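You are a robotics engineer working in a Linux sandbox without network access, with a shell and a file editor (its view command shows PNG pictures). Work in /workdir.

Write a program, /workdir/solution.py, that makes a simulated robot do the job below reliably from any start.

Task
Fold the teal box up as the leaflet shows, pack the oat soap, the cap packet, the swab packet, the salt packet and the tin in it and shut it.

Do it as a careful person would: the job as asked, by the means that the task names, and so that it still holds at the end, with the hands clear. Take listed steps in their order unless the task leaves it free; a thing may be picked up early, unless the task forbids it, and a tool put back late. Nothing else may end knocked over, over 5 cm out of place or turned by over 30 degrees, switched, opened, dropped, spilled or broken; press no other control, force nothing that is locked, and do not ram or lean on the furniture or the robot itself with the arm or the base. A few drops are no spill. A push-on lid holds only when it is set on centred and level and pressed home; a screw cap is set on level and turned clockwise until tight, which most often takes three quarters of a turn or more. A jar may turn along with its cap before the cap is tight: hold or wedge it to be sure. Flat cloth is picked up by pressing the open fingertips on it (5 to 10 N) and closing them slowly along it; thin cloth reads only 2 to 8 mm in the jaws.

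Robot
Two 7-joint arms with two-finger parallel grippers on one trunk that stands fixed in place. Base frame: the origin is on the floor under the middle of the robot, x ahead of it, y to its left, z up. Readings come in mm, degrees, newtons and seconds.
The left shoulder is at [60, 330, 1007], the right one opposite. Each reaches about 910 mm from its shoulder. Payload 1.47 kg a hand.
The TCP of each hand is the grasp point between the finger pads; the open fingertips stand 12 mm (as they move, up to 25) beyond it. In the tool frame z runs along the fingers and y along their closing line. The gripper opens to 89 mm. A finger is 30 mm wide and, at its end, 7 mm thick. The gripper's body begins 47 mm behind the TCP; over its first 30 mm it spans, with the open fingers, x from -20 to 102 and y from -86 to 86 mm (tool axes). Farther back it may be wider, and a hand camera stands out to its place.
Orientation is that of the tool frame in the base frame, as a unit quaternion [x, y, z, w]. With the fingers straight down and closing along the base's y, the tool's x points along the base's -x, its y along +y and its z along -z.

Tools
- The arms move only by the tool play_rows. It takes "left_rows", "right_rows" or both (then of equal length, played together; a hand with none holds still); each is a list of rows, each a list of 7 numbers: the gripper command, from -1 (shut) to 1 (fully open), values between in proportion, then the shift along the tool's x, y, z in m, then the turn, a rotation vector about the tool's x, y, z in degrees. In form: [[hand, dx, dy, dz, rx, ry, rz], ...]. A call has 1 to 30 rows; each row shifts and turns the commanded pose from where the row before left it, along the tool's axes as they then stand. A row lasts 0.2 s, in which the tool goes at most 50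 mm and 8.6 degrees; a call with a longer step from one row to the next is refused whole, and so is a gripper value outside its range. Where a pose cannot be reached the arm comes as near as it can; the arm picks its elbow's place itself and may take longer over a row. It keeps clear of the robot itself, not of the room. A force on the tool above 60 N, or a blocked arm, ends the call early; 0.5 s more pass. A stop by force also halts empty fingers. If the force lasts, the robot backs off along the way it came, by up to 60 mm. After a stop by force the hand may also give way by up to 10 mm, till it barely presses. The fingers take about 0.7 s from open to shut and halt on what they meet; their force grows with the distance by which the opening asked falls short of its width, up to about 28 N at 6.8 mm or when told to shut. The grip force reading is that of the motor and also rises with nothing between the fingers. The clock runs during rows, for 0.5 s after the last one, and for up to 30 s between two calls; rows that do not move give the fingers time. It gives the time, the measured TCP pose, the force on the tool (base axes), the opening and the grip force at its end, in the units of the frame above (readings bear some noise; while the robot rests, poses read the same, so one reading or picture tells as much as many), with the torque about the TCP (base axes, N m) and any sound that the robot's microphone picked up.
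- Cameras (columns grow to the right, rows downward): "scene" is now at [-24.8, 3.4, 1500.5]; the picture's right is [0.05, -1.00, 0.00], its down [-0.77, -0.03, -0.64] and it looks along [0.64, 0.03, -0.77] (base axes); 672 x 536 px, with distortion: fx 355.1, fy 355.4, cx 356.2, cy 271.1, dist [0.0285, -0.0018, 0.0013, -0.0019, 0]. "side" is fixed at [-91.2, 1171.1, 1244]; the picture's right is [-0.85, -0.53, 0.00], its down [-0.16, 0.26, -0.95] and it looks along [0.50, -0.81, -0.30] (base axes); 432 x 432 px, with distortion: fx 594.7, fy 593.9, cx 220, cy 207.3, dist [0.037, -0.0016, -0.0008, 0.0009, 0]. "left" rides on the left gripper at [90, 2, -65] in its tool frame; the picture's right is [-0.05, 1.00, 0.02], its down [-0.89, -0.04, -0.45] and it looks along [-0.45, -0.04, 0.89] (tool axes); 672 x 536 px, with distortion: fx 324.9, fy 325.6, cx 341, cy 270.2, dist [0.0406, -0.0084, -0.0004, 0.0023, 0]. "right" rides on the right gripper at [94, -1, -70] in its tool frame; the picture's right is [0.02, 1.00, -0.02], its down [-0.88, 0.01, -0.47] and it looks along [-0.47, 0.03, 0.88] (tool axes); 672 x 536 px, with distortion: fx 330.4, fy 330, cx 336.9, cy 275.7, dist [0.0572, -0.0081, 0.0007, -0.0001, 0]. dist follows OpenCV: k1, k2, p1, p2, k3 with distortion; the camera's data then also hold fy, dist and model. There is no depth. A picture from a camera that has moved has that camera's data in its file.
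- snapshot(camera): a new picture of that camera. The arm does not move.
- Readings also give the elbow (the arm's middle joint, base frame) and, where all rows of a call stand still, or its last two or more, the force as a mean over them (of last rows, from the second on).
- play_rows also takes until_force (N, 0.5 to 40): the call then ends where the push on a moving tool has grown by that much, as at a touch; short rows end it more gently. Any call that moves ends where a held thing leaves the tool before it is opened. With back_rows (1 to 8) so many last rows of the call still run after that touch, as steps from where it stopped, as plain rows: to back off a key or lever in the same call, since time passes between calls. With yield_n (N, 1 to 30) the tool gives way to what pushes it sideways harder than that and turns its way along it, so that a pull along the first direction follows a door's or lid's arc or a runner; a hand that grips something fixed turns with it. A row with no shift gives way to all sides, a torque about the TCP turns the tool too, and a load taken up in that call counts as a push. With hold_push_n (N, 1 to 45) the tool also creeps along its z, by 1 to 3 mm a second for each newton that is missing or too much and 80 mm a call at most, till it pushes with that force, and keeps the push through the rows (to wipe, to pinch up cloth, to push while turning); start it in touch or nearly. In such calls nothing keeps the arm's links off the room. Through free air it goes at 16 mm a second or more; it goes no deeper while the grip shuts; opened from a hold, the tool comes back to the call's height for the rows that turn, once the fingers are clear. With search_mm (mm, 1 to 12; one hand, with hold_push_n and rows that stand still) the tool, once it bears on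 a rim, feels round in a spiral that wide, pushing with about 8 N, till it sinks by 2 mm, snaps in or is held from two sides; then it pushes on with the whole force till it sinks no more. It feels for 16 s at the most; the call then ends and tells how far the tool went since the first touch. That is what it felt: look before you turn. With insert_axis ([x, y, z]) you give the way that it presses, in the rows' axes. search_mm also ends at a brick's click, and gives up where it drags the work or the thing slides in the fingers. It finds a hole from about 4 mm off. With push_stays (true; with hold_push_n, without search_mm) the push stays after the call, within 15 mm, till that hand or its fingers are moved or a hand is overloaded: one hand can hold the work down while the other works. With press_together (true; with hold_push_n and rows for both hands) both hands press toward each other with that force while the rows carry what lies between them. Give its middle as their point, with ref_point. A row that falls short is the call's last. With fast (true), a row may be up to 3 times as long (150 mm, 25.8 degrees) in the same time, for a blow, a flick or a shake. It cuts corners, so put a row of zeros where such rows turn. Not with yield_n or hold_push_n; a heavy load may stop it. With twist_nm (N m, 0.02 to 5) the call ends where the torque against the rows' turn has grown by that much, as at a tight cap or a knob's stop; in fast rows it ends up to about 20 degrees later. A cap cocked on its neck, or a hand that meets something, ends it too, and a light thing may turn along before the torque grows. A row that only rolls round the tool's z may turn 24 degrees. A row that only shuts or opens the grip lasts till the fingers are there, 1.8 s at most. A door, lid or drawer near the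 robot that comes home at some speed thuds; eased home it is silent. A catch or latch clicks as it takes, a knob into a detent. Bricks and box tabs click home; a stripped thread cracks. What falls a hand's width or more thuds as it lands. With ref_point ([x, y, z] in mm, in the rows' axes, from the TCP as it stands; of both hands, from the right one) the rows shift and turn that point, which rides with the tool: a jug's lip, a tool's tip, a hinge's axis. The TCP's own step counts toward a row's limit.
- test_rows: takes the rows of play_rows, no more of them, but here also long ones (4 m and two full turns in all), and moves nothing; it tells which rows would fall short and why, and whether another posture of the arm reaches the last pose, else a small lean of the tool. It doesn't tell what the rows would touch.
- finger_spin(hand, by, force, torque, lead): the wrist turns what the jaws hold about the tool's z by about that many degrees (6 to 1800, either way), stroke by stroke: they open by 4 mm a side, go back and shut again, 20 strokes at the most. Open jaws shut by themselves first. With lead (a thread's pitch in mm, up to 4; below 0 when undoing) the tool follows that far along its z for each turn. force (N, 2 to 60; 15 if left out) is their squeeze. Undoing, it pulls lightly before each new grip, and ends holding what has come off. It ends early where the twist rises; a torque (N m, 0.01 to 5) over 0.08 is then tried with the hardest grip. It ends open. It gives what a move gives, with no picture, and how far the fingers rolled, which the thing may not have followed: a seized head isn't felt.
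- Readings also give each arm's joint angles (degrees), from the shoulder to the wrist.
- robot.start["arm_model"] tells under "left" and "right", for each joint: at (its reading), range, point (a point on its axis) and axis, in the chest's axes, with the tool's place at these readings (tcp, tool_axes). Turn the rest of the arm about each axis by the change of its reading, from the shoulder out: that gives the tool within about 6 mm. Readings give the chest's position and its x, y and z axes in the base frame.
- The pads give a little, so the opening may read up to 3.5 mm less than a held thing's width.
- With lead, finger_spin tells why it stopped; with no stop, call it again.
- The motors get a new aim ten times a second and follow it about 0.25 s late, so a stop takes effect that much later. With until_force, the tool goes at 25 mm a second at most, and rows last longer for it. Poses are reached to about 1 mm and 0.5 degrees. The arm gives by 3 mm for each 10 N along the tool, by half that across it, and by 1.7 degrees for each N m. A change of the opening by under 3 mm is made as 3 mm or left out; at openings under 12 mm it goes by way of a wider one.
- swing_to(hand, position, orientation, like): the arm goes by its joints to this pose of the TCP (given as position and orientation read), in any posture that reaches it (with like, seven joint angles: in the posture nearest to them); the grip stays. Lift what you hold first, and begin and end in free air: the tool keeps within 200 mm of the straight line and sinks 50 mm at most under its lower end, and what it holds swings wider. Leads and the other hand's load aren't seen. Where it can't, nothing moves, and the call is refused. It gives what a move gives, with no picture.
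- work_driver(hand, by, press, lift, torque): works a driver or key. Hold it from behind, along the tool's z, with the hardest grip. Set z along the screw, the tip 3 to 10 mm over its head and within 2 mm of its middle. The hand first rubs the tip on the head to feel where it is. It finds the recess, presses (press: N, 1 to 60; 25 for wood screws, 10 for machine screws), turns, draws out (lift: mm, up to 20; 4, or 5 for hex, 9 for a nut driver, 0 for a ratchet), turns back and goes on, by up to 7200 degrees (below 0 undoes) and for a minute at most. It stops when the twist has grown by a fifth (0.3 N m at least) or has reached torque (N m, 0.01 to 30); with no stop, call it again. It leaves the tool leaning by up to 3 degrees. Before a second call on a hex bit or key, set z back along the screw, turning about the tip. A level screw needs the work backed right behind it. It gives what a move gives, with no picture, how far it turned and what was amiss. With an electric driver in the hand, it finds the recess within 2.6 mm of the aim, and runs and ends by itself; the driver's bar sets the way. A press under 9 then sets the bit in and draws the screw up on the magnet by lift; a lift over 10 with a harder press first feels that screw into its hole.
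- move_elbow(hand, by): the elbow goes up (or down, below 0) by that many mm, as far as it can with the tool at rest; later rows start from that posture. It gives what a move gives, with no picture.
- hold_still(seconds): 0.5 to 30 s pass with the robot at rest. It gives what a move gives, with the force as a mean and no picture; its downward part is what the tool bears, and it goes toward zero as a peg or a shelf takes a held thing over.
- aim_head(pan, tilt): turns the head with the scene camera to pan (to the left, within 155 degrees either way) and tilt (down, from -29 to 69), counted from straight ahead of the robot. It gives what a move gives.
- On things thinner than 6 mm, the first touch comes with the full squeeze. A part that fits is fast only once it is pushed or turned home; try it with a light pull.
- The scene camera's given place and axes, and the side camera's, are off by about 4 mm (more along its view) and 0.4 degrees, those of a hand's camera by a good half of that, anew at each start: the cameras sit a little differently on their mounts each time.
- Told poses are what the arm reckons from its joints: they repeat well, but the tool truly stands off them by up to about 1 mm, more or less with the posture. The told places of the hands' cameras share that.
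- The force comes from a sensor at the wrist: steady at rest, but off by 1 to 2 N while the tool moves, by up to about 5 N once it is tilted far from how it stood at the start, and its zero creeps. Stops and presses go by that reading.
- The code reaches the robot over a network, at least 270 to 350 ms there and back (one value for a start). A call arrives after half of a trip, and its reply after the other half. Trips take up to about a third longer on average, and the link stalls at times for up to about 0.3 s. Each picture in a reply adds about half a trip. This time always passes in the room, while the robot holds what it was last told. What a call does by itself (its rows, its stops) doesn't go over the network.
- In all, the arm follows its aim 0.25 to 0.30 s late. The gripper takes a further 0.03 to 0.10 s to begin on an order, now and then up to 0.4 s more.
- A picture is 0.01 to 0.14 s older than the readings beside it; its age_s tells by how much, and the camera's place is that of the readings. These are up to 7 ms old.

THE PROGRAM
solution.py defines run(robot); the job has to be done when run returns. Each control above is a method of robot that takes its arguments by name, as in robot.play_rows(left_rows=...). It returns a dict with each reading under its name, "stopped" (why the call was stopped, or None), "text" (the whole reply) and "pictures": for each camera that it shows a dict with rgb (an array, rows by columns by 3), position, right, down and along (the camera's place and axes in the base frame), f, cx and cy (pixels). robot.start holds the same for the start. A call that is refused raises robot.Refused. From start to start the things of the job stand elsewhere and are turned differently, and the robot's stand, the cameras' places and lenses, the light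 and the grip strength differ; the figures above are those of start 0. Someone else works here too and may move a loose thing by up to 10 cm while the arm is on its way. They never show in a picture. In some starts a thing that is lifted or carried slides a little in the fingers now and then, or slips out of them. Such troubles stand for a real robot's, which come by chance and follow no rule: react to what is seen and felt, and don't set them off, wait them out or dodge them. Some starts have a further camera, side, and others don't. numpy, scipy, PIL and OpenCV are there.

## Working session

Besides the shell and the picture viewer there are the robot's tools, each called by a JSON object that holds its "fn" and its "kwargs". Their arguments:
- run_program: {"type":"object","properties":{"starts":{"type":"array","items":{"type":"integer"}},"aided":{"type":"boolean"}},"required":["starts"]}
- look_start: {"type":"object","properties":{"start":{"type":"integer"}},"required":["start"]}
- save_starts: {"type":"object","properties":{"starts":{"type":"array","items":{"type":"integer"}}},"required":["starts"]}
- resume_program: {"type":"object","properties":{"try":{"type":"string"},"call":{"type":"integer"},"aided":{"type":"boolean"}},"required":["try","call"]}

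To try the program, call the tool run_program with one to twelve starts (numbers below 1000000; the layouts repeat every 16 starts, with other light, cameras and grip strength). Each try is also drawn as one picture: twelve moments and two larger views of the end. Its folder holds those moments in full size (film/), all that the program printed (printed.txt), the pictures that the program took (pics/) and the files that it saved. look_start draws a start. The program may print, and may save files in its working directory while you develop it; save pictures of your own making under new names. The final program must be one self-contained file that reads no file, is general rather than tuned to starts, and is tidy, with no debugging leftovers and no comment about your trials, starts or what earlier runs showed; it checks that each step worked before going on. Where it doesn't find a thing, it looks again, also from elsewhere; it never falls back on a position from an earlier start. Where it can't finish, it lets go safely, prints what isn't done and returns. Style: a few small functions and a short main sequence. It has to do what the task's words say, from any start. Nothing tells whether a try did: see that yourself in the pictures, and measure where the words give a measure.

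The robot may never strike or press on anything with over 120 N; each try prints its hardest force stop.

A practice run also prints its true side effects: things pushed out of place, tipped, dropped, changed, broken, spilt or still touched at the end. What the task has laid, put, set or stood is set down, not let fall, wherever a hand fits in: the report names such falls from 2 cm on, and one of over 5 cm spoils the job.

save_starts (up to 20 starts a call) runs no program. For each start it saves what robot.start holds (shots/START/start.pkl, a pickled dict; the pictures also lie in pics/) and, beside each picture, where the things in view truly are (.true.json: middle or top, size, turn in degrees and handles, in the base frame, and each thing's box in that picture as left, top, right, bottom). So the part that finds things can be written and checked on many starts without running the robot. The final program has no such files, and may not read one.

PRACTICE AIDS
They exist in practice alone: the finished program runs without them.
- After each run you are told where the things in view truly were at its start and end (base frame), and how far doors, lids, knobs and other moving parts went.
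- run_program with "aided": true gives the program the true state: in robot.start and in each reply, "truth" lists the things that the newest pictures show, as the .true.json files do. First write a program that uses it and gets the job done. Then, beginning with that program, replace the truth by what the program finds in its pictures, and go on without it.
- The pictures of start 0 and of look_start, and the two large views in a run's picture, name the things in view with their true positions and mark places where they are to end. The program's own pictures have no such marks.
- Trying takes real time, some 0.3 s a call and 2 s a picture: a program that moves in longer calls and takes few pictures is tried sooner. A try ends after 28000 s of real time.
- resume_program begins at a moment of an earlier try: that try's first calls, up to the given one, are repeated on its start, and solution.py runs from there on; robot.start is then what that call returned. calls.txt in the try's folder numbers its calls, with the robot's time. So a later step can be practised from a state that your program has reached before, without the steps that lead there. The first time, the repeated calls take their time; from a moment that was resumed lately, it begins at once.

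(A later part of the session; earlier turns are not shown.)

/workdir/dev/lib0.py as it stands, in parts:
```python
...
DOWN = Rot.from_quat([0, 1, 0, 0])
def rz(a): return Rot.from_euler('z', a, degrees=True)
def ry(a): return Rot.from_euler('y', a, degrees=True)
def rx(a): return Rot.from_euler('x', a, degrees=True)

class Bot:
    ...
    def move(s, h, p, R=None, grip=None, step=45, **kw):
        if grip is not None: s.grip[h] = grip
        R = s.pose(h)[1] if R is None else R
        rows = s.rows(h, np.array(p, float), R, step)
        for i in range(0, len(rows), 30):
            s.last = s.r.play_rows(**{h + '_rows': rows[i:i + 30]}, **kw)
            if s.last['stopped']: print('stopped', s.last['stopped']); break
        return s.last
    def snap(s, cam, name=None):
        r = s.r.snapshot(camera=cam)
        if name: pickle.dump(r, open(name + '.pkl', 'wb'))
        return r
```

```bash
cd /workdir/runs/002_start0; ls -R .; cat calls.txt; head -c 3500 printed.txt
```

```text
.:
calls.txt
film
film.png
leaf_-70_850.pkl
leaf_-70_960.pkl
leaf_170_850.pkl
leaf_170_960.pkl
leaf_50_850.pkl
leaf_50_960.pkl
pics
printed.txt
solution.py

./film:
00_0s.png
01_0s.png
02_6s.png
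03_6s.png
04_6s.png
05_6s.png
06_12s.png
07_12s.png
08_12s.png
09_12s.png
10_15s.png
11_15s.png

./pics:
000_left.json
000_left.png
000_right.json
000_right.png
000_scene.json
000_scene.png
000_side.json
000_side.png
003_left.json
003_left.png
006_left.json
006_left.png
008_left.json
008_left.png
010_left.json
010_left.png
013_left.json
013_left.png
015_left.json
015_left.png
1 2.1 s play_rows
2 3.8 s play_rows
3 4.1 s snapshot
4 5.9 s play_rows
5 6.2 s snapshot
6 8.0 s play_rows
7 8.3 s snapshot
8 10.0 s play_rows
9 10.3 s snapshot
10 12.2 s play_rows
11 12.5 s snapshot
12 14.4 s play_rows
13 14.7 s snapshot
t: 2.1
left_position: [640.2, 168.6, 959.6]
left_orientation: [0.001, 0.941, -0.001, 0.339]
left_force: [-0.8, 0.2, -0.4]
left_wrist_torque: [-0.08, -0.15, 0.0]
left_finger_gap: 88.8
left_grasp_force: 0.1
left_joint angles: [64.5, 11.6, -50.0, 126.1, -17.3, 8.6, -145.6]
left_elbow: [135.8, 264.0, 1286.9]
right_position: [444.6, -674.7, 1026.0]
right_orientation: [0.0, 1.0, 0.0, 0.0]
right_force: [-0.1, -0.1, 0.0]
right_wrist_torque: [0.02, -0.01, 0.0]
right_finger_gap: 88.8
right_grasp_force: 0.1
right_joint angles: [-16.2, 8.2, -27.7, 98.3, 3.9, 74.4, 135.3]
right_elbow: [137.9, -378.0, 1290.1]
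left joints allow a turn about the tool's z of: [40.0, -360.0]
chest position: [-0.1, -0.0, 1006.8]
chest axes: [[1.0, 0.0, 0.0], [0.0, 1.0, 0.0], [0.0, 0.0, 1.0]]
head pan, tilt: [2.6, 50.5]
dict_keys(['stopped', 'text', 't', 'left_position', 'left_orientation', 'left_force', 'left_wrist_torque', 'left_finger_gap', 'left_grasp_force', 'left_joint angles', 'left_elbow', 'right_position', 'right_orientation', 'right_force', 'right_wrist_torque', 'right_finger_gap', 'right_grasp_force', 'right_joint angles', 'right_elbow', "left joints allow a turn about the tool's z of", 'chest position', 'chest axes', 'head pan, tilt', 'truth', 'pictures']) dict_keys([])
taken dict_keys(['stopped', 'text', 'taken', 'truth', 'pictures'])
[{'name': 'teal box', 'centre': [584.0, 24.0, 744.0], 'size': [167.0, 174.0, 2.0], 'yaw': 27.0, 'tilt': 0, 'foot_top_z': [743.0, 745.0]}, {'name': 'oat soap', 'centre': [700.0, 462.0, 752.0], 'size': [59.0, 40.0, 19.0], 'yaw': 68.0, 'tilt': 0, 'foot_top_z': [743.0, 762.0]}, {'name': 'teal box inside', 'top': [583.0, 25.0, 745.0], 'size': [141.0, 141.0], 'yaw': 27.0}, {'name': 'cap packet', 'centre': [617.0, -381.0, 752.0], 'size': [50.0, 50.0, 18.0], 'yaw': -132.0, 'tilt': 0, 'foot_top_z': [743.0, 761.0]}, {'name': 'swab packet', 'centre': [457.0, 432.0, 752.0], 'size': [71.0, 32.0, 18.0], 'yaw': 65.0, 'tilt': 0, 'foot_top_z': [743.0, 760.0]}, {'name': 'salt packet', 'centre': [766.0, -243.0, 753.0], 'size': [56.0, 40.0, 21.0], 'yaw': 56.0, 'tilt': 0, 'foot_top_z': [743.0, 764.0]}, {'name': 'tin', 'centre': [596.0, -233.0, 752.0], 'size': [42.0, 42.0, 19.0], 'yaw': 86.0, 'tilt': 0, 'foot_top_z': [743.0, 762.0]}, {'name': 'teal box right front ear', 'centre': [734.0, -26.0, 744.0], 'handles': [[740.0, -49.0, 744.0]], 'moves': 'turns', 'axis': [-0.89, -0.46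, 0.0], 'pivot': [721.0, 0.0, 744.0], 'now': -0.0, 'shut_open': [90.0, 0.0]}, {'name': 'teal box wall top', 'centre': [649.0, -103.0, 744.0], 'moves': 'turns', 'axis': [-0.89, -0.46, 0.0], 'pivot': [648.0, -101.0, 744.0], 'now': -0.0, 'shut_open': [90.0, 0.0]}, {'name': 'teal box inner wall', 'centre': [662.0, -129.0, 744.0], 'handles': [[671.0, -146.0, 744.0]], 'moves': 'turns', 'axis': [-0.89, -0.46, 0.0], 'pivot': [650.0, -105.0, 744.0], 'now': -0.0, 'shut_open': [90.0, 0.0]}, {'name': 'teal box front wall', 'centre': [636.0, -77.0, 744.0], 'moves': 'turns', 'axis': [-0.89, -0.46, 0.0], 'pivot': [623.0, -53.0, 744.0], 'now': -0.0, 'shut_open': [90.0, 0.0]}, {'name': 'teal box right side', 'centre': [682.0, 75.0, 744.0], 'moves': 'turns', 'axis': [0.46, -0.89, 0.0], 'pivot': [658.0, 63.0, 744.0], 'now': -0.0, 'shut_open': [90.0, 0.0]}, {'name': 'leaflet', 'centre': [904.0, 56.0, 875.0], 'size': [420.0, 193.0, 265.0], 'yaw': -91.0, 'tilt': 0, 'foot_top_z': [743.0, 1008.0]}, {'name': 'teal box left front ear', 'centre': [538.0, -127.0, 744.0], 'handles': [[558.0, -143.0, 744.0]],
```

View /workdir/runs/002_start0/film.png

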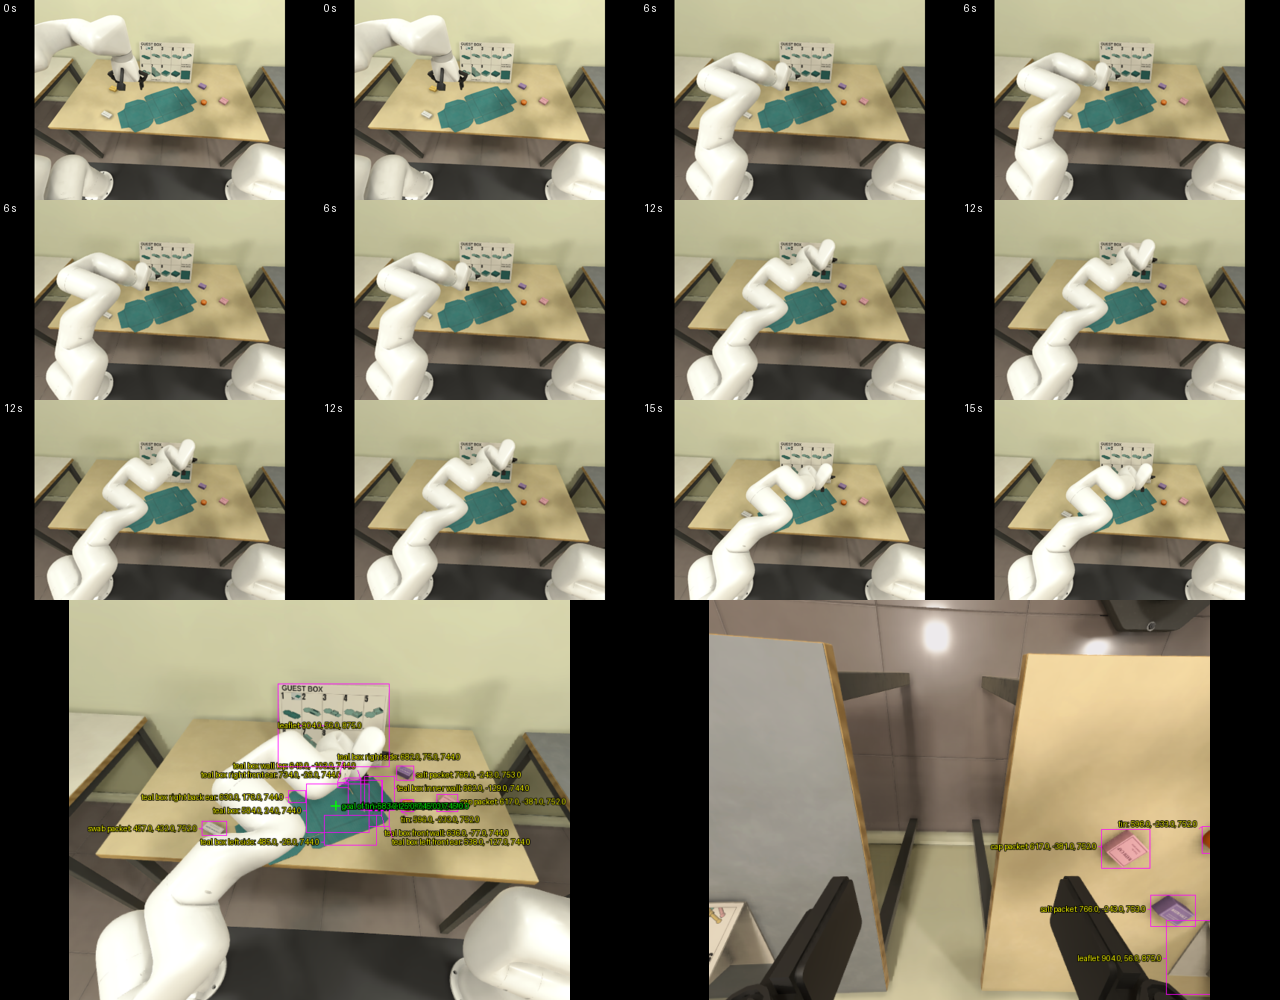

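```bash
cd /workdir/runs/002_start0; python3 -c "
import cv2,numpy as np
ims=[cv2.rotate(cv2.imread(f'pics/{n:03d}_left.png'),cv2.ROTATE_180) for n in (3,8,13,6,10,15)]
cv2.imwrite('/workdir/tmp/a.png',np.vstack([np.hstack(ims[:3]),np.hstack(ims[3:])]))"
```

```text
(no output)
```

View /workdir/tmp/a.png

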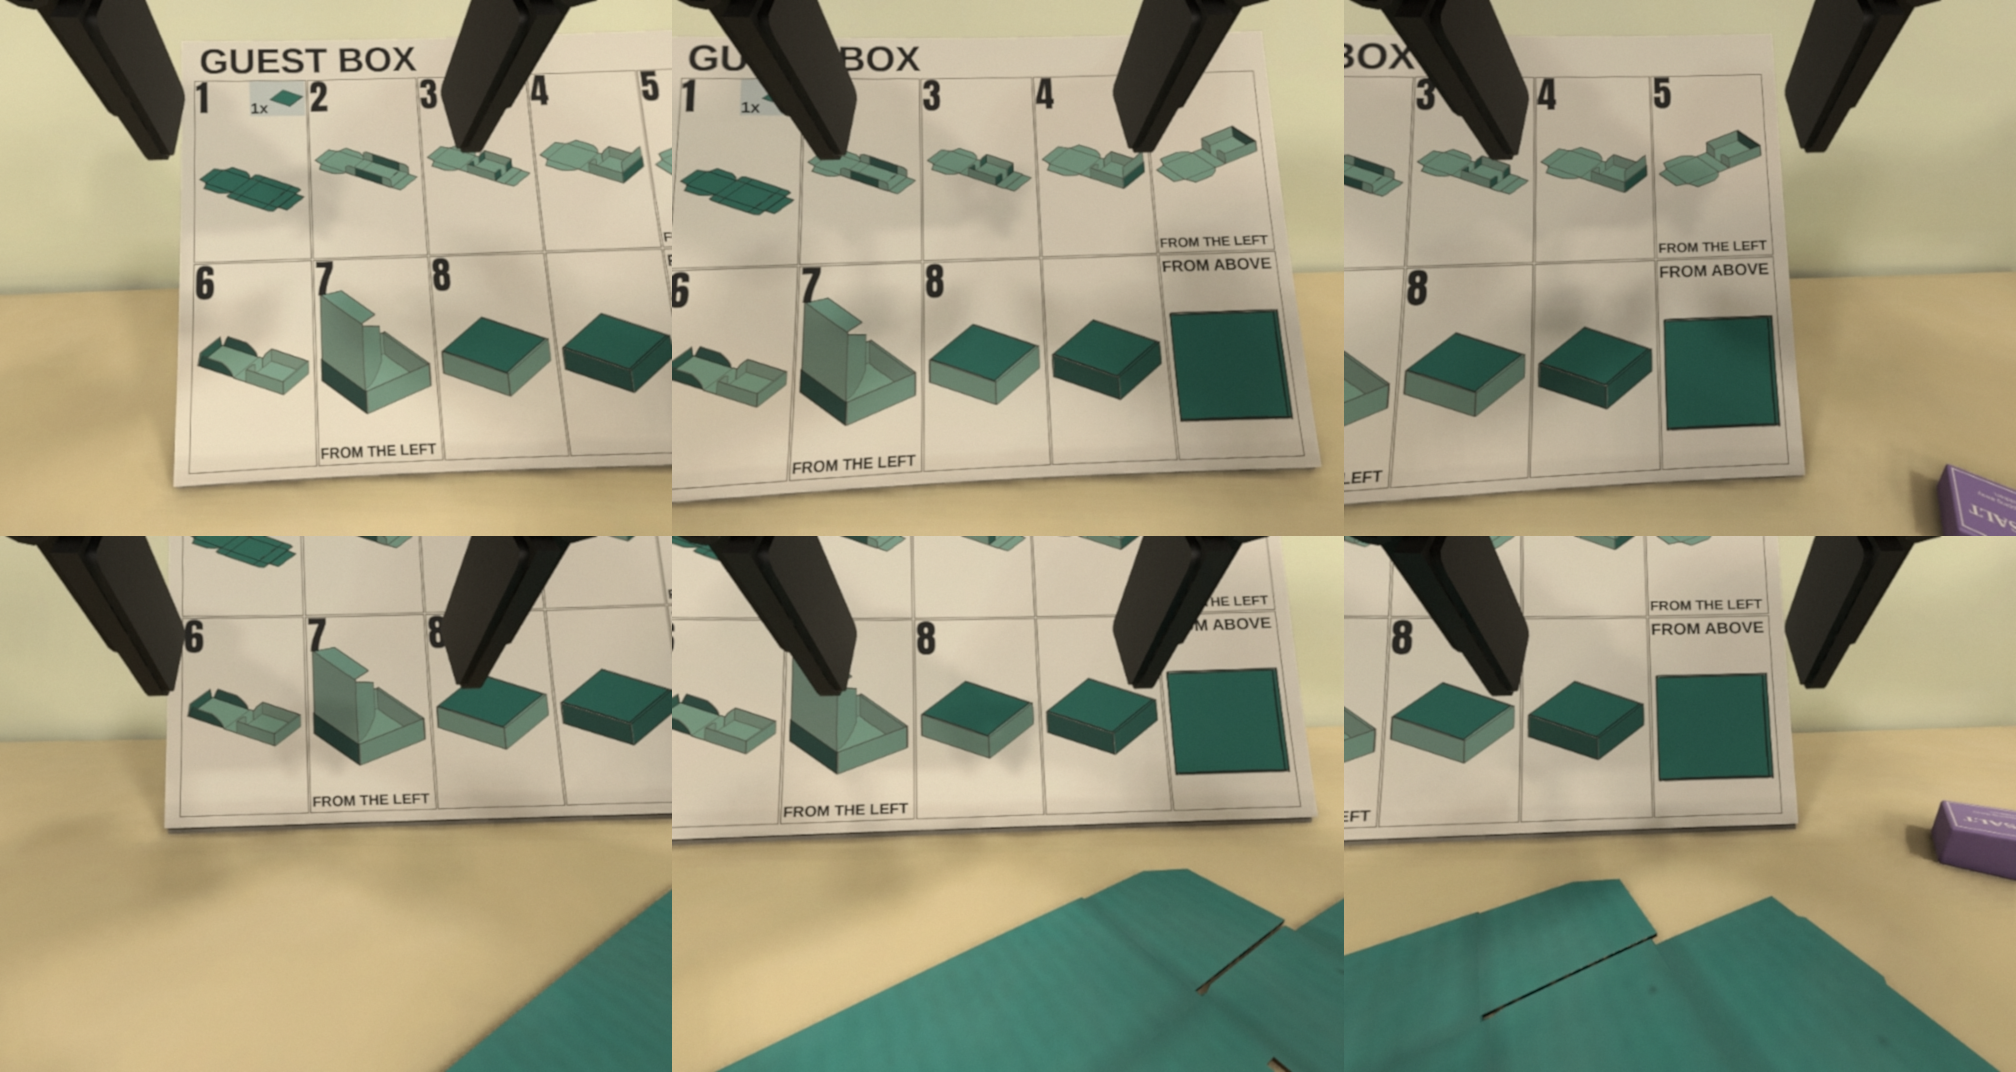

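```bash
cd /workdir/dev; cat >> lib0.py <<'EOF'

LOG = open('log.txt', 'w')
def log(*a):
    print(*a, file=LOG, flush=True)
def st(b, h, tag=''):
    r = b.last
    log(tag, 't', r['t'], h, r[h + '_position'], 'F', r[h + '_force'], 'T', r[h + '_wrist_torque'], 'gap', r[h + '_finger_gap'], r[h + '_grasp_force'], 'q', r[h + '_joint angles'], r['stopped'] or '')
EOF
cat > e2.py <<'EOF'
def run(robot):
    b = Bot(robot)
    z7 = lambda h, n=1: [[b.grip[h], 0, 0, 0, 0, 0, 0]] * n
    c = np.array([583, 25, 745.]); B = rz(27)
    Rt = ry(27) * DOWN
    k = 0
    for (x, y, h) in [(0, 80, 380), (0, -110, 220), (0, 70, 220), (0, 250, 220), (-80, -130, 130), (-90, 130, 130), (-80, 290, 130)]:
        cam = c + B.apply([x, y, h])
        R = B * Rt
        b.move('left', cam - R.apply([90, 2, -65]), R); st(b, 'left', 'moved')
        log(cam - R.apply([90, 2, -65]))
        b.last = robot.play_rows(left_rows=z7('left', 3)); st(b, 'left', 'zero')
        b.snap('left', f'top{k}'); k += 1
    # press on the table
    b.move('left', [560, 420, 900], rz(90) * DOWN, grip=-1)
    b.move('left', [560, 420, 790]); st(b, 'left')
    b.move('left', [560, 420, 750], step=3, until_force=3); st(b, 'left', 'touch'); log(b.last['text'])
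    for i in range(2):
        b.last = robot.play_rows(left_rows=z7('left', 3)); st(b, 'left', 'zero')
    for i in range(4):
        b.last = robot.play_rows(left_rows=[[-1, 0, 0, .001, 0, 0, 0]] + z7('left', 3)); st(b, 'left', 'down1')
    for i in range(2):
        b.last = robot.play_rows(left_rows=z7('left', 3)); st(b, 'left', 'zero')
    b.last = robot.play_rows(right_rows=z7('right', 3)); st(b, 'left', 'other zero')
    b.last = robot.hold_still(seconds=2); st(b, 'left', 'hold')
    for i in range(6):
        b.last = robot.play_rows(left_rows=[[-1, 0, 0, -.001, 0, 0, 0]] + z7('left', 3)); st(b, 'left', 'up1')
    for g in (-.75, -.5, 0, .5, 1):
        b.move('left', [560, 420, 780]); 
        b.move('left', [560, 420, 780], grip=g); b.last = robot.play_rows(left_rows=z7('left', 3))
        b.move('left', [560, 420, 750], step=2, until_force=3); st(b, 'left', 'touch')
        b.last = robot.play_rows(left_rows=z7('left', 3)); st(b, 'left', 'zero')
    b.move('left', [560, 420, 900])
    # look at the left gripper with the right camera
    b.move('left', [500, 100, 1000], rz(0) * DOWN)
    b.last = robot.swing_to(hand='right', position=[500, -300, 1000], orientation=list((rz(90) * DOWN).as_quat()), like=[20, 0, 0, 110, 0, 70, -60]); st(b, 'right')
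    R = rx(63) * rz(90) * DOWN
    for d, z in ((380, 1080), (200, 1020)):
        b.move('right', np.array([500, 100 - d - 30, z]) - R.apply([94, -1, -70]), R); st(b, 'right')
        for yaw in (0, 90, 180, 270) if d > 300 else (270, 180, 90, 0):
            b.move('left', [500, 100, 1000], rz(yaw) * DOWN)
            for g in (1, -1):
                b.grip['left'] = g
                b.last = robot.play_rows(left_rows=z7('left', 5)); st(b, 'left')
                r = robot.snapshot(camera='right')
                pickle.dump((b.last, r), open(f'grip_{d}_{yaw}_{g}.pkl', 'wb'))
EOF
cat lib0.py e2.py > ../solution.py
```

```text
(no output)
```

{"fn": "run_program", "kwargs": {"starts": [0], "aided": true}}

```text
start 0: the program ran to its end; ended at 184 s after 110 calls; force stops 0; side effects: none; picture: runs/003_start0/film.png
truly, at the start (base frame, mm): teal box middle [584.0, 24.0, 744.0], turned 27.0 degrees; oat soap middle [700.0, 462.0, 752.0], turned 68.0 degrees; teal box inside top [583.0, 25.0, 745.0], turned 27.0 degrees; cap packet middle [617.0, -381.0, 752.0], turned -132.0 degrees; swab packet middle [457.0, 432.0, 752.0], turned 65.0 degrees; salt packet middle [766.0, -243.0, 753.0], turned 56.0 degrees; tin middle [596.0, -233.0, 752.0], turned 86.0 degrees; teal box left lid wing middle [389.0, 181.0, 744.0], turned to 0.0 degrees (shut 90.0, open 0.0); teal box lid middle [481.0, 224.0, 744.0], turned to 0.0 degrees (shut 90.0, open 0.0); teal box left back ear middle [434.0, 75.0, 744.0], turned to 0.0 degrees (shut 90.0, open 0.0); teal box lid flap middle [432.0, 319.0, 744.0], turned to 0.0 degrees (shut 90.0, open 0.0); teal box back wall middle [531.0, 126.0, 744.0], turned to -0.0 degrees (shut 90.0, open 0.0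); teal box right lid wing middle [569.0, 274.0, 744.0], turned to 0.0 degrees (shut 90.0, open 0.0); teal box right back ear middle [630.0, 176.0, 744.0], turned to 0.0 degrees (shut 90.0, open 0.0); teal box left side middle [485.0, -26.0, 744.0], turned to -0.0 degrees (shut 90.0, open 0.0); teal box right side middle [682.0, 75.0, 744.0], turned to -0.0 degrees (shut 90.0, open 0.0)
truly, at the end (base frame, mm): teal box middle [584.0, 24.0, 744.0], turned 27.0 degrees; oat soap middle [700.0, 462.0, 752.0], turned 68.0 degrees; teal box inside top [583.0, 25.0, 745.0], turned 27.0 degrees; cap packet middle [617.0, -381.0, 752.0], turned -132.0 degrees; swab packet middle [457.0, 432.0, 752.0], turned 65.0 degrees; salt packet middle [766.0, -243.0, 753.0], turned 56.0 degrees; tin middle [596.0, -233.0, 752.0], turned 86.0 degrees; teal box back wall middle [531.0, 126.0, 744.0], turned to -0.0 degrees (shut 90.0, open 0.0); teal box left back ear middle [434.0, 75.0, 744.0], turned to 0.0 degrees (shut 90.0, open 0.0); teal box lid middle [481.0, 224.0, 744.0], turned to 0.0 degrees (shut 90.0, open 0.0); teal box left side middle [485.0, -26.0, 744.0], turned to -0.0 degrees (shut 90.0, open 0.0); teal box left lid wing middle [389.0, 181.0, 744.0], turned to 0.0 degrees (shut 90.0, open 0.0); teal box right back ear middle [630.0, 176.0, 744.0], turned to 0.0 degrees (shut 90.0, open 0.0); teal box right side middle [682.0, 75.0, 744.0], turned to -0.0 degrees (shut 90.0, open 0.0); teal box right lid wing middle [569.0, 274.0, 744.0], turned to 0.0 degrees (shut 90.0, open 0.0); teal box front wall middle [636.0, -77.0, 744.0], turned to -0.0 degrees (shut 90.0, open 0.0)
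truly, parts that move: teal box left lid wing turns from 90 (shut) to 0 (open) degrees: 0 at the start, 0 to 0 on the way, 0 at the end; teal box lid turns from 90 (shut) to 0 (open) degrees: 0 at the start, 0 to 0 on the way, 0 at the end; teal box left back ear turns from 90 (shut) to 0 (open) degrees: 0 at the start, 0 to 0 on the way, 0 at the end; teal box lid flap turns from 90 (shut) to 0 (open) degrees: 0 at the start, 0 to 0 on the way, 0 at the end; teal box back wall turns from 90 (shut) to 0 (open) degrees: -0 at the start, -0 to -0 on the way, -0 at the end; teal box right lid wing turns from 90 (shut) to 0 (open) degrees: 0 at the start, 0 to 0 on the way, 0 at the end; teal box right back ear turns from 90 (shut) to 0 (open) degrees: 0 at the start, 0 to 0 on the way, 0 at the end; teal box left side turns from 90 (shut) to 0 (open) degrees: -0 at the start, -0 to -0 on the way, -0 at the end
stopped stopped in row 10 (left hand): the force on the tool changed by as much as was asked; the commanded pose now lies on the row's line, as far along as the tool got
stopped stopped in row 9 (left hand): the force on the tool changed by as much as was asked; the commanded pose now lies on the row's line, as far along as the tool got
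stopped stopped in row 8 (left hand): the force on the tool changed by as much as was asked; the commanded pose now lies on the row's line, as far along as the tool got
stopped stopped in row 10 (left hand): the force on the tool changed by as much as was asked; the commanded pose now lies on the row's line, as far along as the tool got
stopped stopped in row 11 (left hand): the force on the tool changed by as much as was asked; the commanded pose now lies on the row's line, as far along as the tool got
stopped stopped in row 15 (left hand): the force on the tool changed by as much as was asked; the commanded pose now lies on the row's line, as far along as the tool got
```

```bash
cd /workdir/runs/; cd $(ls -d * | tail -1); cat log.txt
```

```text
moved t 1.9 left [593.1, 117.0, 1024.6] F [-0.2, 0.4, -1.1] T [-0.04, 0.07, 0.02] gap 88.8 0.1 q [29.8, 50.3, -44.0, 40.5, 47.5, 120.4, -145.5] 
[ 592.7  117.5 1026.2]
zero t 3.4 left [592.7, 117.1, 1026.5] F [-0.2, -0.4, -0.1] T [0.08, 0.02, -0.02] gap 88.8 0.1 q [29.7, 50.2, -43.9, 40.4, 47.5, 120.4, -145.4] 
moved t 5.6 left [609.4, 82.6, 991.9] F [0.2, 0.0, 0.0] T [0.04, 0.07, -0.02] gap 88.8 0.1 q [22.9, 60.2, -33.8, 23.9, 47.6, 120.3, -137.1] 
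[679.  -51.8 866.2]
zero t 7.1 left [609.3, 82.7, 991.9] F [0.0, 0.0, -0.1] T [0.02, 0.05, -0.01] gap 88.8 0.1 q [22.9, 60.2, -33.8, 23.9, 47.6, 120.3, -137.1] 
moved t 9.1 left [596.5, 107.9, 866.9] F [0.3, -0.1, 0.2] T [0.04, 0.06, -0.03] gap 88.8 0.0 q [37.0, 50.8, -38.0, 66.8, 42.4, 96.1, -154.0] 
[597.3 108.6 866.2]
zero t 10.6 left [596.5, 108.1, 866.5] F [-0.1, -0.5, -0.1] T [0.09, 0.03, -0.03] gap 88.8 0.1 q [37.1, 50.8, -38.1, 66.9, 42.3, 96.1, -153.9] 
moved t 12.9 left [515.3, 268.1, 864.6] F [-0.1, -0.5, -0.4] T [0.08, 0.07, -0.04] gap 88.8 0.1 q [41.7, 32.3, -48.8, 101.5, 32.7, 85.7, -172.0] 
[515.6 269.  866.2]
zero t 14.3 left [515.2, 268.8, 864.7] F [0.2, -0.4, -0.3] T [0.07, 0.09, -0.04] gap 88.8 0.2 q [41.8, 32.4, -48.8, 101.5, 32.5, 85.7, -171.9] 
moved t 17.6 left [602.8, -48.4, 788.1] F [-0.1, -0.4, -0.3] T [0.07, 0.04, -0.03] gap 88.8 0.1 q [31.1, 80.3, -27.2, 19.8, 47.3, 99.6, -130.3] 
[ 616.8 -105.9  776.2]
zero t 19.3 left [602.6, -49.1, 789.4] F [0.0, -0.4, -0.2] T [0.07, 0.06, -0.03] gap 88.8 0.0 q [31.0, 80.5, -27.3, 19.3, 47.4, 99.9, -130.2] 
moved t 22.2 left [489.5, 121.3, 775.6] F [0.0, 0.3, -0.1] T [-0.01, 0.05, 0.01] gap 88.8 0.0 q [52.8, 40.1, -41.6, 104.6, 44.7, 74.7, -163.6] 
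[489.9 121.2 776.2]
zero t 23.7 left [489.5, 121.2, 775.6] F [-0.1, 0.3, 0.1] T [0.0, 0.01, 0.01] gap 88.8 0.1 q [52.8, 40.1, -41.6, 104.5, 44.6, 74.7, -163.6] 
moved t 25.8 left [426.1, 268.3, 777.4] F [0.4, 0.5, -0.4] T [-0.05, 0.12, 0.01] gap 88.8 0.0 q [47.6, 26.2, -46.7, 126.0, 33.7, 66.3, -175.5] 
[426.1 268.3 776.2]
zero t 27.2 left [426.4, 268.3, 777.3] F [0.0, -0.2, 0.0] T [0.06, 0.05, -0.02] gap 88.8 0.1 q [47.6, 26.4, -46.8, 125.8, 33.6, 66.5, -175.3] 
 t 31.9 left [560.2, 420.6, 789.8] F [0.3, -0.1, 0.5] T [0.01, 0.04, 0.01] gap 0.0 22.6 q [42.1, 38.0, -56.3, 116.8, 42.9, 48.7, -129.3] 
touch t 34.8 left [560.0, 420.0, 766.9] F [-0.5, 0.0, 0.5] T [0.01, -0.05, 0.01] gap 0.0 22.7 q [39.7, 39.9, -52.9, 116.9, 45.1, 46.2, -130.7] stopped in row 10 (left hand): the force on the tool changed by as much as was asked; the commanded pose now lies on the row's line, as far along as the tool got
t: 34.8
left_position: [560.0, 420.0, 766.9]
left_orientation: [-0.707, 0.708, 0.0, 0.0]
left_force: [-0.5, 0.0, 0.5]
left_wrist_torque: [0.01, -0.05, 0.01]
left_finger_gap: 0.0
left_grasp_force: 22.7
left_joint angles: [39.7, 39.9, -52.9, 116.9, 45.1, 46.2, -130.7]
left_elbow: [249.8, 226.9, 1211.0]
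right_position: [444.5, -674.7, 1026.0]
right_orientation: [0.0, 1.0, 0.0, 0.0]
right_force: [0.1, 0.1, 0.0]
right_wrist_torque: [-0.01, 0.01, 0.01]
right_finger_gap: 88.8
right_grasp_force: 0.1
right_joint angles: [-16.2, 8.2, -27.7, 98.3, 3.9, 74.5, 135.2]
right_elbow: [137.9, -378.0, 1290.1]
left joints allow a turn about the tool's z of: [110.0, -320.0]
chest position: [-0.1, 0.1, 1006.8]
chest axes: [[1.0, 0.0, 0.0], [0.0, 1.0, 0.0], [0.0, 0.0, 1.0]]
head pan, tilt: [2.6, 50.5]
stopped in row 10 (left hand): the force on the tool changed by as much as was asked; the commanded pose now lies on the row's line, as far along as the tool got
zero t 36.3 left [560.1, 419.8, 766.9] F [-0.3, 0.0, 0.8] T [0.0, -0.02, 0.01] gap 0.0 22.1 q [39.7, 39.9, -52.9, 116.9, 45.2, 46.1, -130.7] 
zero t 37.7 left [560.1, 419.8, 766.9] F [-0.3, -0.1, 0.6] T [0.0, -0.02, 0.0] gap 0.0 23.1 q [39.7, 39.9, -52.9, 116.9, 45.2, 46.1, -130.7] 
down1 t 39.3 left [560.1, 419.9, 766.9] F [-0.9, -0.5, 2.9] T [0.01, -0.01, -0.01] gap 0.0 22.8 q [39.6, 39.9, -52.9, 116.9, 45.2, 46.2, -130.7] 
down1 t 41.0 left [560.1, 419.9, 766.9] F [-2.0, -0.8, 5.3] T [-0.02, -0.01, -0.01] gap 0.0 22.2 q [39.6, 39.9, -52.8, 116.9, 45.2, 46.2, -130.7] 
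down1 t 42.6 left [560.1, 419.9, 766.9] F [-3.0, -1.2, 7.4] T [-0.02, 0.02, 0.0] gap 0.0 22.2 q [39.6, 39.9, -52.8, 116.9, 45.2, 46.2, -130.7] 
down1 t 44.3 left [560.1, 419.9, 766.9] F [-3.7, -1.1, 9.4] T [-0.09, 0.08, 0.0] gap 0.0 22.6 q [39.5, 39.9, -52.8, 116.9, 45.2, 46.2, -130.7] 
zero t 45.8 left [560.1, 419.9, 766.9] F [-4.0, -1.4, 9.7] T [-0.05, 0.04, 0.0] gap 0.0 22.3 q [39.5, 39.9, -52.8, 116.9, 45.2, 46.2, -130.7] 
zero t 47.2 left [560.1, 419.9, 766.9] F [-3.9, -1.6, 9.7] T [-0.02, 0.05, -0.01] gap 0.0 22.6 q [39.5, 39.9, -52.8, 116.9, 45.2, 46.2, -130.7] 
other zero t 48.7 left [560.1, 419.9, 766.9] F [-4.0, -1.5, 9.7] T [-0.03, 0.03, -0.01] gap 0.0 22.4 q [39.5, 39.9, -52.8, 116.9, 45.2, 46.2, -130.7] 
hold t 51.5 left [560.1, 419.9, 766.9] F [-4.0, -1.5, 9.6] T [-0.02, 0.03, -0.02] gap 0.0 22.8 q [39.5, 39.9, -52.8, 116.9, 45.2, 46.2, -130.7] 
up1 t 53.2 left [560.1, 419.9, 766.9] F [-3.0, -1.0, 7.3] T [-0.05, 0.02, 0.0] gap 0.0 22.8 q [39.5, 39.9, -52.8, 116.9, 45.1, 46.2, -130.7] 
up1 t 54.8 left [560.1, 419.9, 766.9] F [-1.8, -0.9, 5.4] T [0.0, 0.02, 0.0] gap 0.0 22.6 q [39.5, 39.9, -52.8, 116.9, 45.1, 46.1, -130.7] 
up1 t 56.5 left [560.1, 419.9, 766.9] F [-1.0, -0.5, 3.2] T [0.0, -0.02, 0.01] gap 0.0 22.2 q [39.6, 39.8, -52.8, 116.9, 45.1, 46.1, -130.7] 
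up1 t 58.1 left [560.1, 419.8, 766.9] F [-0.2, -0.1, 0.7] T [0.01, -0.03, 0.01] gap 0.0 22.8 q [39.6, 39.8, -52.8, 117.0, 45.0, 46.0, -130.6] 
up1 t 59.8 left [560.0, 419.8, 768.0] F [0.3, -0.1, 0.2] T [0.01, 0.04, 0.01] gap 0.0 22.8 q [39.7, 39.7, -52.9, 117.0, 44.9, 46.1, -130.5] 
up1 t 61.5 left [560.0, 419.7, 769.1] F [-0.1, 0.1, -0.2] T [-0.01, -0.01, 0.01] gap 0.0 23.0 q [39.8, 39.6, -53.0, 117.0, 44.7, 46.2, -130.4] 
touch t 68.0 left [560.4, 420.2, 768.1] F [0.0, -0.1, 0.6] T [0.01, 0.03, 0.0] gap 10.9 0.1 q [39.2, 39.4, -52.4, 116.9, 44.4, 45.9, -130.2] stopped in row 9 (left hand): the force on the tool changed by as much as was asked; the commanded pose now lies on the row's line, as far along as the tool got
zero t 69.4 left [560.4, 420.2, 768.1] F [0.2, 0.1, 0.5] T [-0.02, 0.04, 0.0] gap 10.9 0.1 q [39.2, 39.4, -52.4, 116.9, 44.4, 45.9, -130.2] 
touch t 75.7 left [560.4, 419.5, 767.9] F [0.3, 0.0, 0.4] T [0.01, 0.05, 0.01] gap 22.1 0.0 q [38.9, 39.1, -51.9, 117.0, 43.9, 45.6, -129.9] stopped in row 8 (left hand): the force on the tool changed by as much as was asked; the commanded pose now lies on the row's line, as far along as the tool got
zero t 77.1 left [560.4, 419.5, 767.9] F [0.6, -0.3, 0.4] T [0.05, 0.08, 0.0] gap 22.1 0.0 q [38.9, 39.1, -51.9, 117.0, 43.9, 45.6, -129.9] 
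touch t 83.6 left [560.5, 419.9, 766.3] F [0.1, 0.4, 0.3] T [-0.05, 0.03, 0.0] gap 44.0 0.2 q [38.3, 38.9, -51.2, 117.0, 43.5, 45.2, -129.7] stopped in row 10 (left hand): the force on the tool changed by as much as was asked; the commanded pose now lies on the row's line, as far along as the tool got
zero t 85.1 left [560.5, 419.8, 766.3] F [0.0, 0.2, 0.4] T [-0.03, -0.01, 0.01] gap 44.0 0.1 q [38.3, 38.9, -51.2, 117.0, 43.6, 45.2, -129.7] 
touch t 92.0 left [560.6, 419.5, 762.2] F [0.0, 0.4, 0.0] T [-0.05, 0.0, 0.0] gap 66.9 0.1 q [37.5, 39.0, -50.1, 117.1, 43.4, 44.5, -129.6] stopped in row 11 (left hand): the force on the tool changed by as much as was asked; the commanded pose now lies on the row's line, as far along as the tool got
zero t 93.4 left [560.6, 419.4, 762.2] F [0.0, 0.0, 0.1] T [-0.01, 0.03, 0.0] gap 66.9 0.1 q [37.5, 38.9, -50.1, 117.1, 43.5, 44.4, -129.6] 
touch t 101.4 left [561.0, 420.5, 755.0] F [0.5, 0.1, 0.5] T [0.01, 0.1, -0.01] gap 88.8 0.0 q [36.0, 39.4, -48.4, 116.9, 43.5, 43.5, -129.7] stopped in row 15 (left hand): the force on the tool changed by as much as was asked; the commanded pose now lies on the row's line, as far along as the tool got
zero t 102.8 left [561.0, 420.2, 755.0] F [0.4, 0.0, 0.3] T [0.0, 0.07, 0.0] gap 88.8 0.1 q [36.0, 39.3, -48.4, 116.9, 43.5, 43.4, -129.7] 
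 t 110.8 right [499.5, -300.2, 999.2] F [0.1, 0.0, 0.0] T [0.0, 0.01, 0.0] gap 88.8 0.1 q [-96.6, -59.8, 68.4, 114.0, 53.5, 94.9, 51.9] 
 t 113.2 right [498.7, -205.0, 1133.9] F [0.1, -0.2, 0.0] T [-0.03, 0.01, -0.08] gap 88.8 0.0 q [-101.0, -26.0, 71.9, 111.3, 78.0, 115.2, 60.9] 
 t 116.2 left [499.9, 100.0, 1000.2] F [0.5, -0.1, -0.2] T [0.02, 0.07, 0.0] gap 88.8 0.0 q [74.7, 5.9, -49.2, 106.8, 4.7, 69.3, -155.9] 
 t 119.1 left [499.9, 100.0, 1000.2] F [0.6, 0.0, -0.1] T [0.0, 0.09, 0.01] gap 0.0 22.5 q [74.7, 5.9, -49.2, 106.8, 4.7, 69.3, -155.9] 
 t 125.4 left [500.1, 100.1, 1000.1] F [0.4, -0.3, 0.0] T [0.04, 0.07, 0.01] gap 88.8 0.1 q [85.7, 8.1, -61.4, 106.5, 7.5, 69.8, -68.2] 
 t 128.5 left [500.1, 100.1, 1000.1] F [0.6, -0.1, 0.0] T [0.0, 0.1, 0.01] gap 0.0 23.2 q [85.7, 8.1, -61.4, 106.5, 7.5, 69.8, -68.2] 
 t 134.8 left [499.9, 100.6, 999.9] F [0.2, -0.1, 0.3] T [0.01, 0.03, 0.01] gap 88.8 0.1 q [97.8, 14.3, -76.8, 106.3, 14.8, 71.1, 16.6] 
 t 137.7 left [499.9, 100.6, 999.9] F [0.2, -0.1, -0.1] T [0.02, 0.02, 0.0] gap 0.0 22.7 q [97.8, 14.3, -76.8, 106.3, 14.8, 71.1, 16.6] 
 t 143.9 left [499.9, 99.9, 999.6] F [0.0, -0.3, -0.3] T [0.03, -0.02, 0.01] gap 88.8 0.1 q [101.9, 33.2, -91.3, 104.8, 34.1, 78.5, 92.5] 
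 t 146.8 left [499.9, 99.9, 999.6] F [0.4, -0.3, -0.3] T [0.04, 0.05, 0.01] gap 0.0 22.9 q [101.9, 33.2, -91.3, 104.8, 34.1, 78.5, 92.5] 
 t 149.2 right [498.3, -25.2, 1070.8] F [0.3, 0.0, 0.0] T [-0.05, 0.03, -0.04] gap 88.8 0.1 q [-83.1, -39.0, 77.2, 119.5, 97.0, 101.6, 66.3] 
 t 152.7 left [500.0, 100.4, 1000.1] F [0.4, 0.0, 0.0] T [-0.01, 0.06, 0.01] gap 88.8 0.0 q [101.8, 33.3, -91.2, 104.6, 33.9, 78.7, 92.6] 
 t 155.7 left [500.0, 100.4, 1000.1] F [0.3, 0.2, 0.0] T [-0.03, 0.04, 0.01] gap 0.0 22.4 q [101.8, 33.3, -91.2, 104.6, 33.9, 78.7, 92.6] 
 t 162.0 left [500.4, 100.2, 1000.5] F [0.2, -0.1, -0.3] T [0.01, 0.03, 0.01] gap 88.8 0.0 q [97.6, 14.2, -76.5, 106.3, 14.5, 71.0, 16.7] 
 t 164.9 left [500.4, 100.2, 1000.5] F [0.2, -0.1, 0.2] T [0.0, 0.04, 0.01] gap 0.0 18.8 q [97.6, 14.2, -76.5, 106.3, 14.5, 71.0, 16.7] 
 t 171.2 left [500.2, 99.8, 1000.1] F [0.2, 0.2, 0.1] T [-0.03, 0.03, 0.01] gap 88.8 0.1 q [84.3, 7.6, -59.6, 106.6, 7.0, 69.6, -67.5] 
 t 174.1 left [500.2, 99.7, 1000.1] F [0.2, 0.2, -0.1] T [-0.02, 0.03, 0.01] gap 0.0 22.4 q [84.3, 7.6, -59.6, 106.6, 7.0, 69.6, -67.5] 
 t 180.3 left [500.4, 99.9, 1000.3] F [0.6, 0.0, -0.1] T [-0.01, 0.09, 0.02] gap 88.8 0.1 q [75.4, 6.1, -50.0, 106.6, 5.2, 69.5, -156.4] 
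 t 183.3 left [500.4, 99.9, 1000.3] F [0.7, 0.0, -0.2] T [-0.01, 0.1, 0.02] gap 0.0 22.7 q [75.4, 6.1, -50.0, 106.6, 5.2, 69.5, -156.4] 
```

```bash
cd /workdir/dev; cat > vis.py <<'EOF'
import cv2, numpy as np, pickle, json
from scipy.spatial.transform import Rotation as Rot
def project(p, P):
    P = np.asarray(P, float); d = P - np.array(p['position'])
    z = d @ np.array(p['along']); x = d @ np.array(p['right']) / z; y = d @ np.array(p['down']) / z
    k1, k2, p1, p2, k3 = p['dist']; r2 = np.minimum(x * x + y * y, 3)
    k = 1 + k1 * r2 + k2 * r2 ** 2
    u = x * k + 2 * p1 * x * y + p2 * (r2 + 2 * x * x); v = y * k + p1 * (r2 + 2 * y * y) + 2 * p2 * x * y
    out = np.stack([u * p['f'] + p['cx'], v * p['fy'] + p['cy']], -1)
    out[z <= 0] = -1000
    return out
def rect(p, o, ex, ey, xr, yr, s):
    X, Y = np.meshgrid(np.arange(xr[0], xr[1], 1 / s), np.arange(yr[0], yr[1], 1 / s))
    uv = project(p, np.array(o) + X[..., None] * np.array(ex) + Y[..., None] * np.array(ey)).astype(np.float32)
    return cv2.remap(np.ascontiguousarray(p['rgb'][:, :, ::-1]), uv[..., 0], uv[..., 1], cv2.INTER_CUBIC)
def grid(im, xr, yr, s, d=10, lab=20):
    ov = im.copy()
    for x in range(int(np.ceil(xr[0] / d)) * d, xr[1], d):
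        cv2.line(ov, (int((x - xr[0]) * s), 0), (int((x - xr[0]) * s), im.shape[0]), (0, 0, 255) if x % 50 == 0 else (255, 255, 0), 1)
    for y in range(int(np.ceil(yr[0] / d)) * d, yr[1], d):
        cv2.line(ov, (0, int((y - yr[0]) * s)), (im.shape[1], int((y - yr[0]) * s)), (0, 0, 255) if y % 50 == 0 else (255, 255, 0), 1)
    im = cv2.addWeighted(im, .78, ov, .22, 0)
    for x in range(int(np.ceil(xr[0] / lab)) * lab, xr[1], lab): cv2.putText(im, str(x), (int((x - xr[0]) * s), 10), 0, .35, (0, 0, 255))
    for y in range(int(np.ceil(yr[0] / lab)) * lab, yr[1], lab): cv2.putText(im, str(y), (0, int((y - yr[0]) * s)), 0, .35, (0, 0, 255))
    return im
EOF
python3 -c "
from vis import *
R='../runs/003_start0/'
rows=[]
for g in (1,-1):
  ims=[]
  for yaw in (0,90,270):
    s,r=pickle.load(open(R+f'grip_380_{yaw}_{g}.pkl','rb'));p=r['pictures']['right']
    im=rect(p,s['left_position'],[1,0,0],[0,0,-1],(-130,130),(-280,40),2)
    im=(255*(im/255.)**.6).astype(np.uint8)
    ims.append(grid(im,(-130,130),(-280,40),2,10,50))
  rows.append(np.hstack(ims))
cv2.imwrite('../tmp/a.png',np.vstack(rows))
rows=[]
for g in (1,-1):
  ims=[]
  for yaw in (0,270):
    s,r=pickle.load(open(R+f'grip_200_{yaw}_{g}.pkl','rb'));p=r['pictures']['right']
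    im=rect(p,s['left_position'],[1,0,0],[0,0,-1],(-110,90),(-100,40),4)
    im=(255*(im/255.)**.5).astype(np.uint8)
    ims.append(grid(im,(-110,90),(-100,40),4))
  rows.append(np.hstack(ims))
cv2.imwrite('../tmp/b.png',np.vstack(rows))
"
```

```text
(no output)
```

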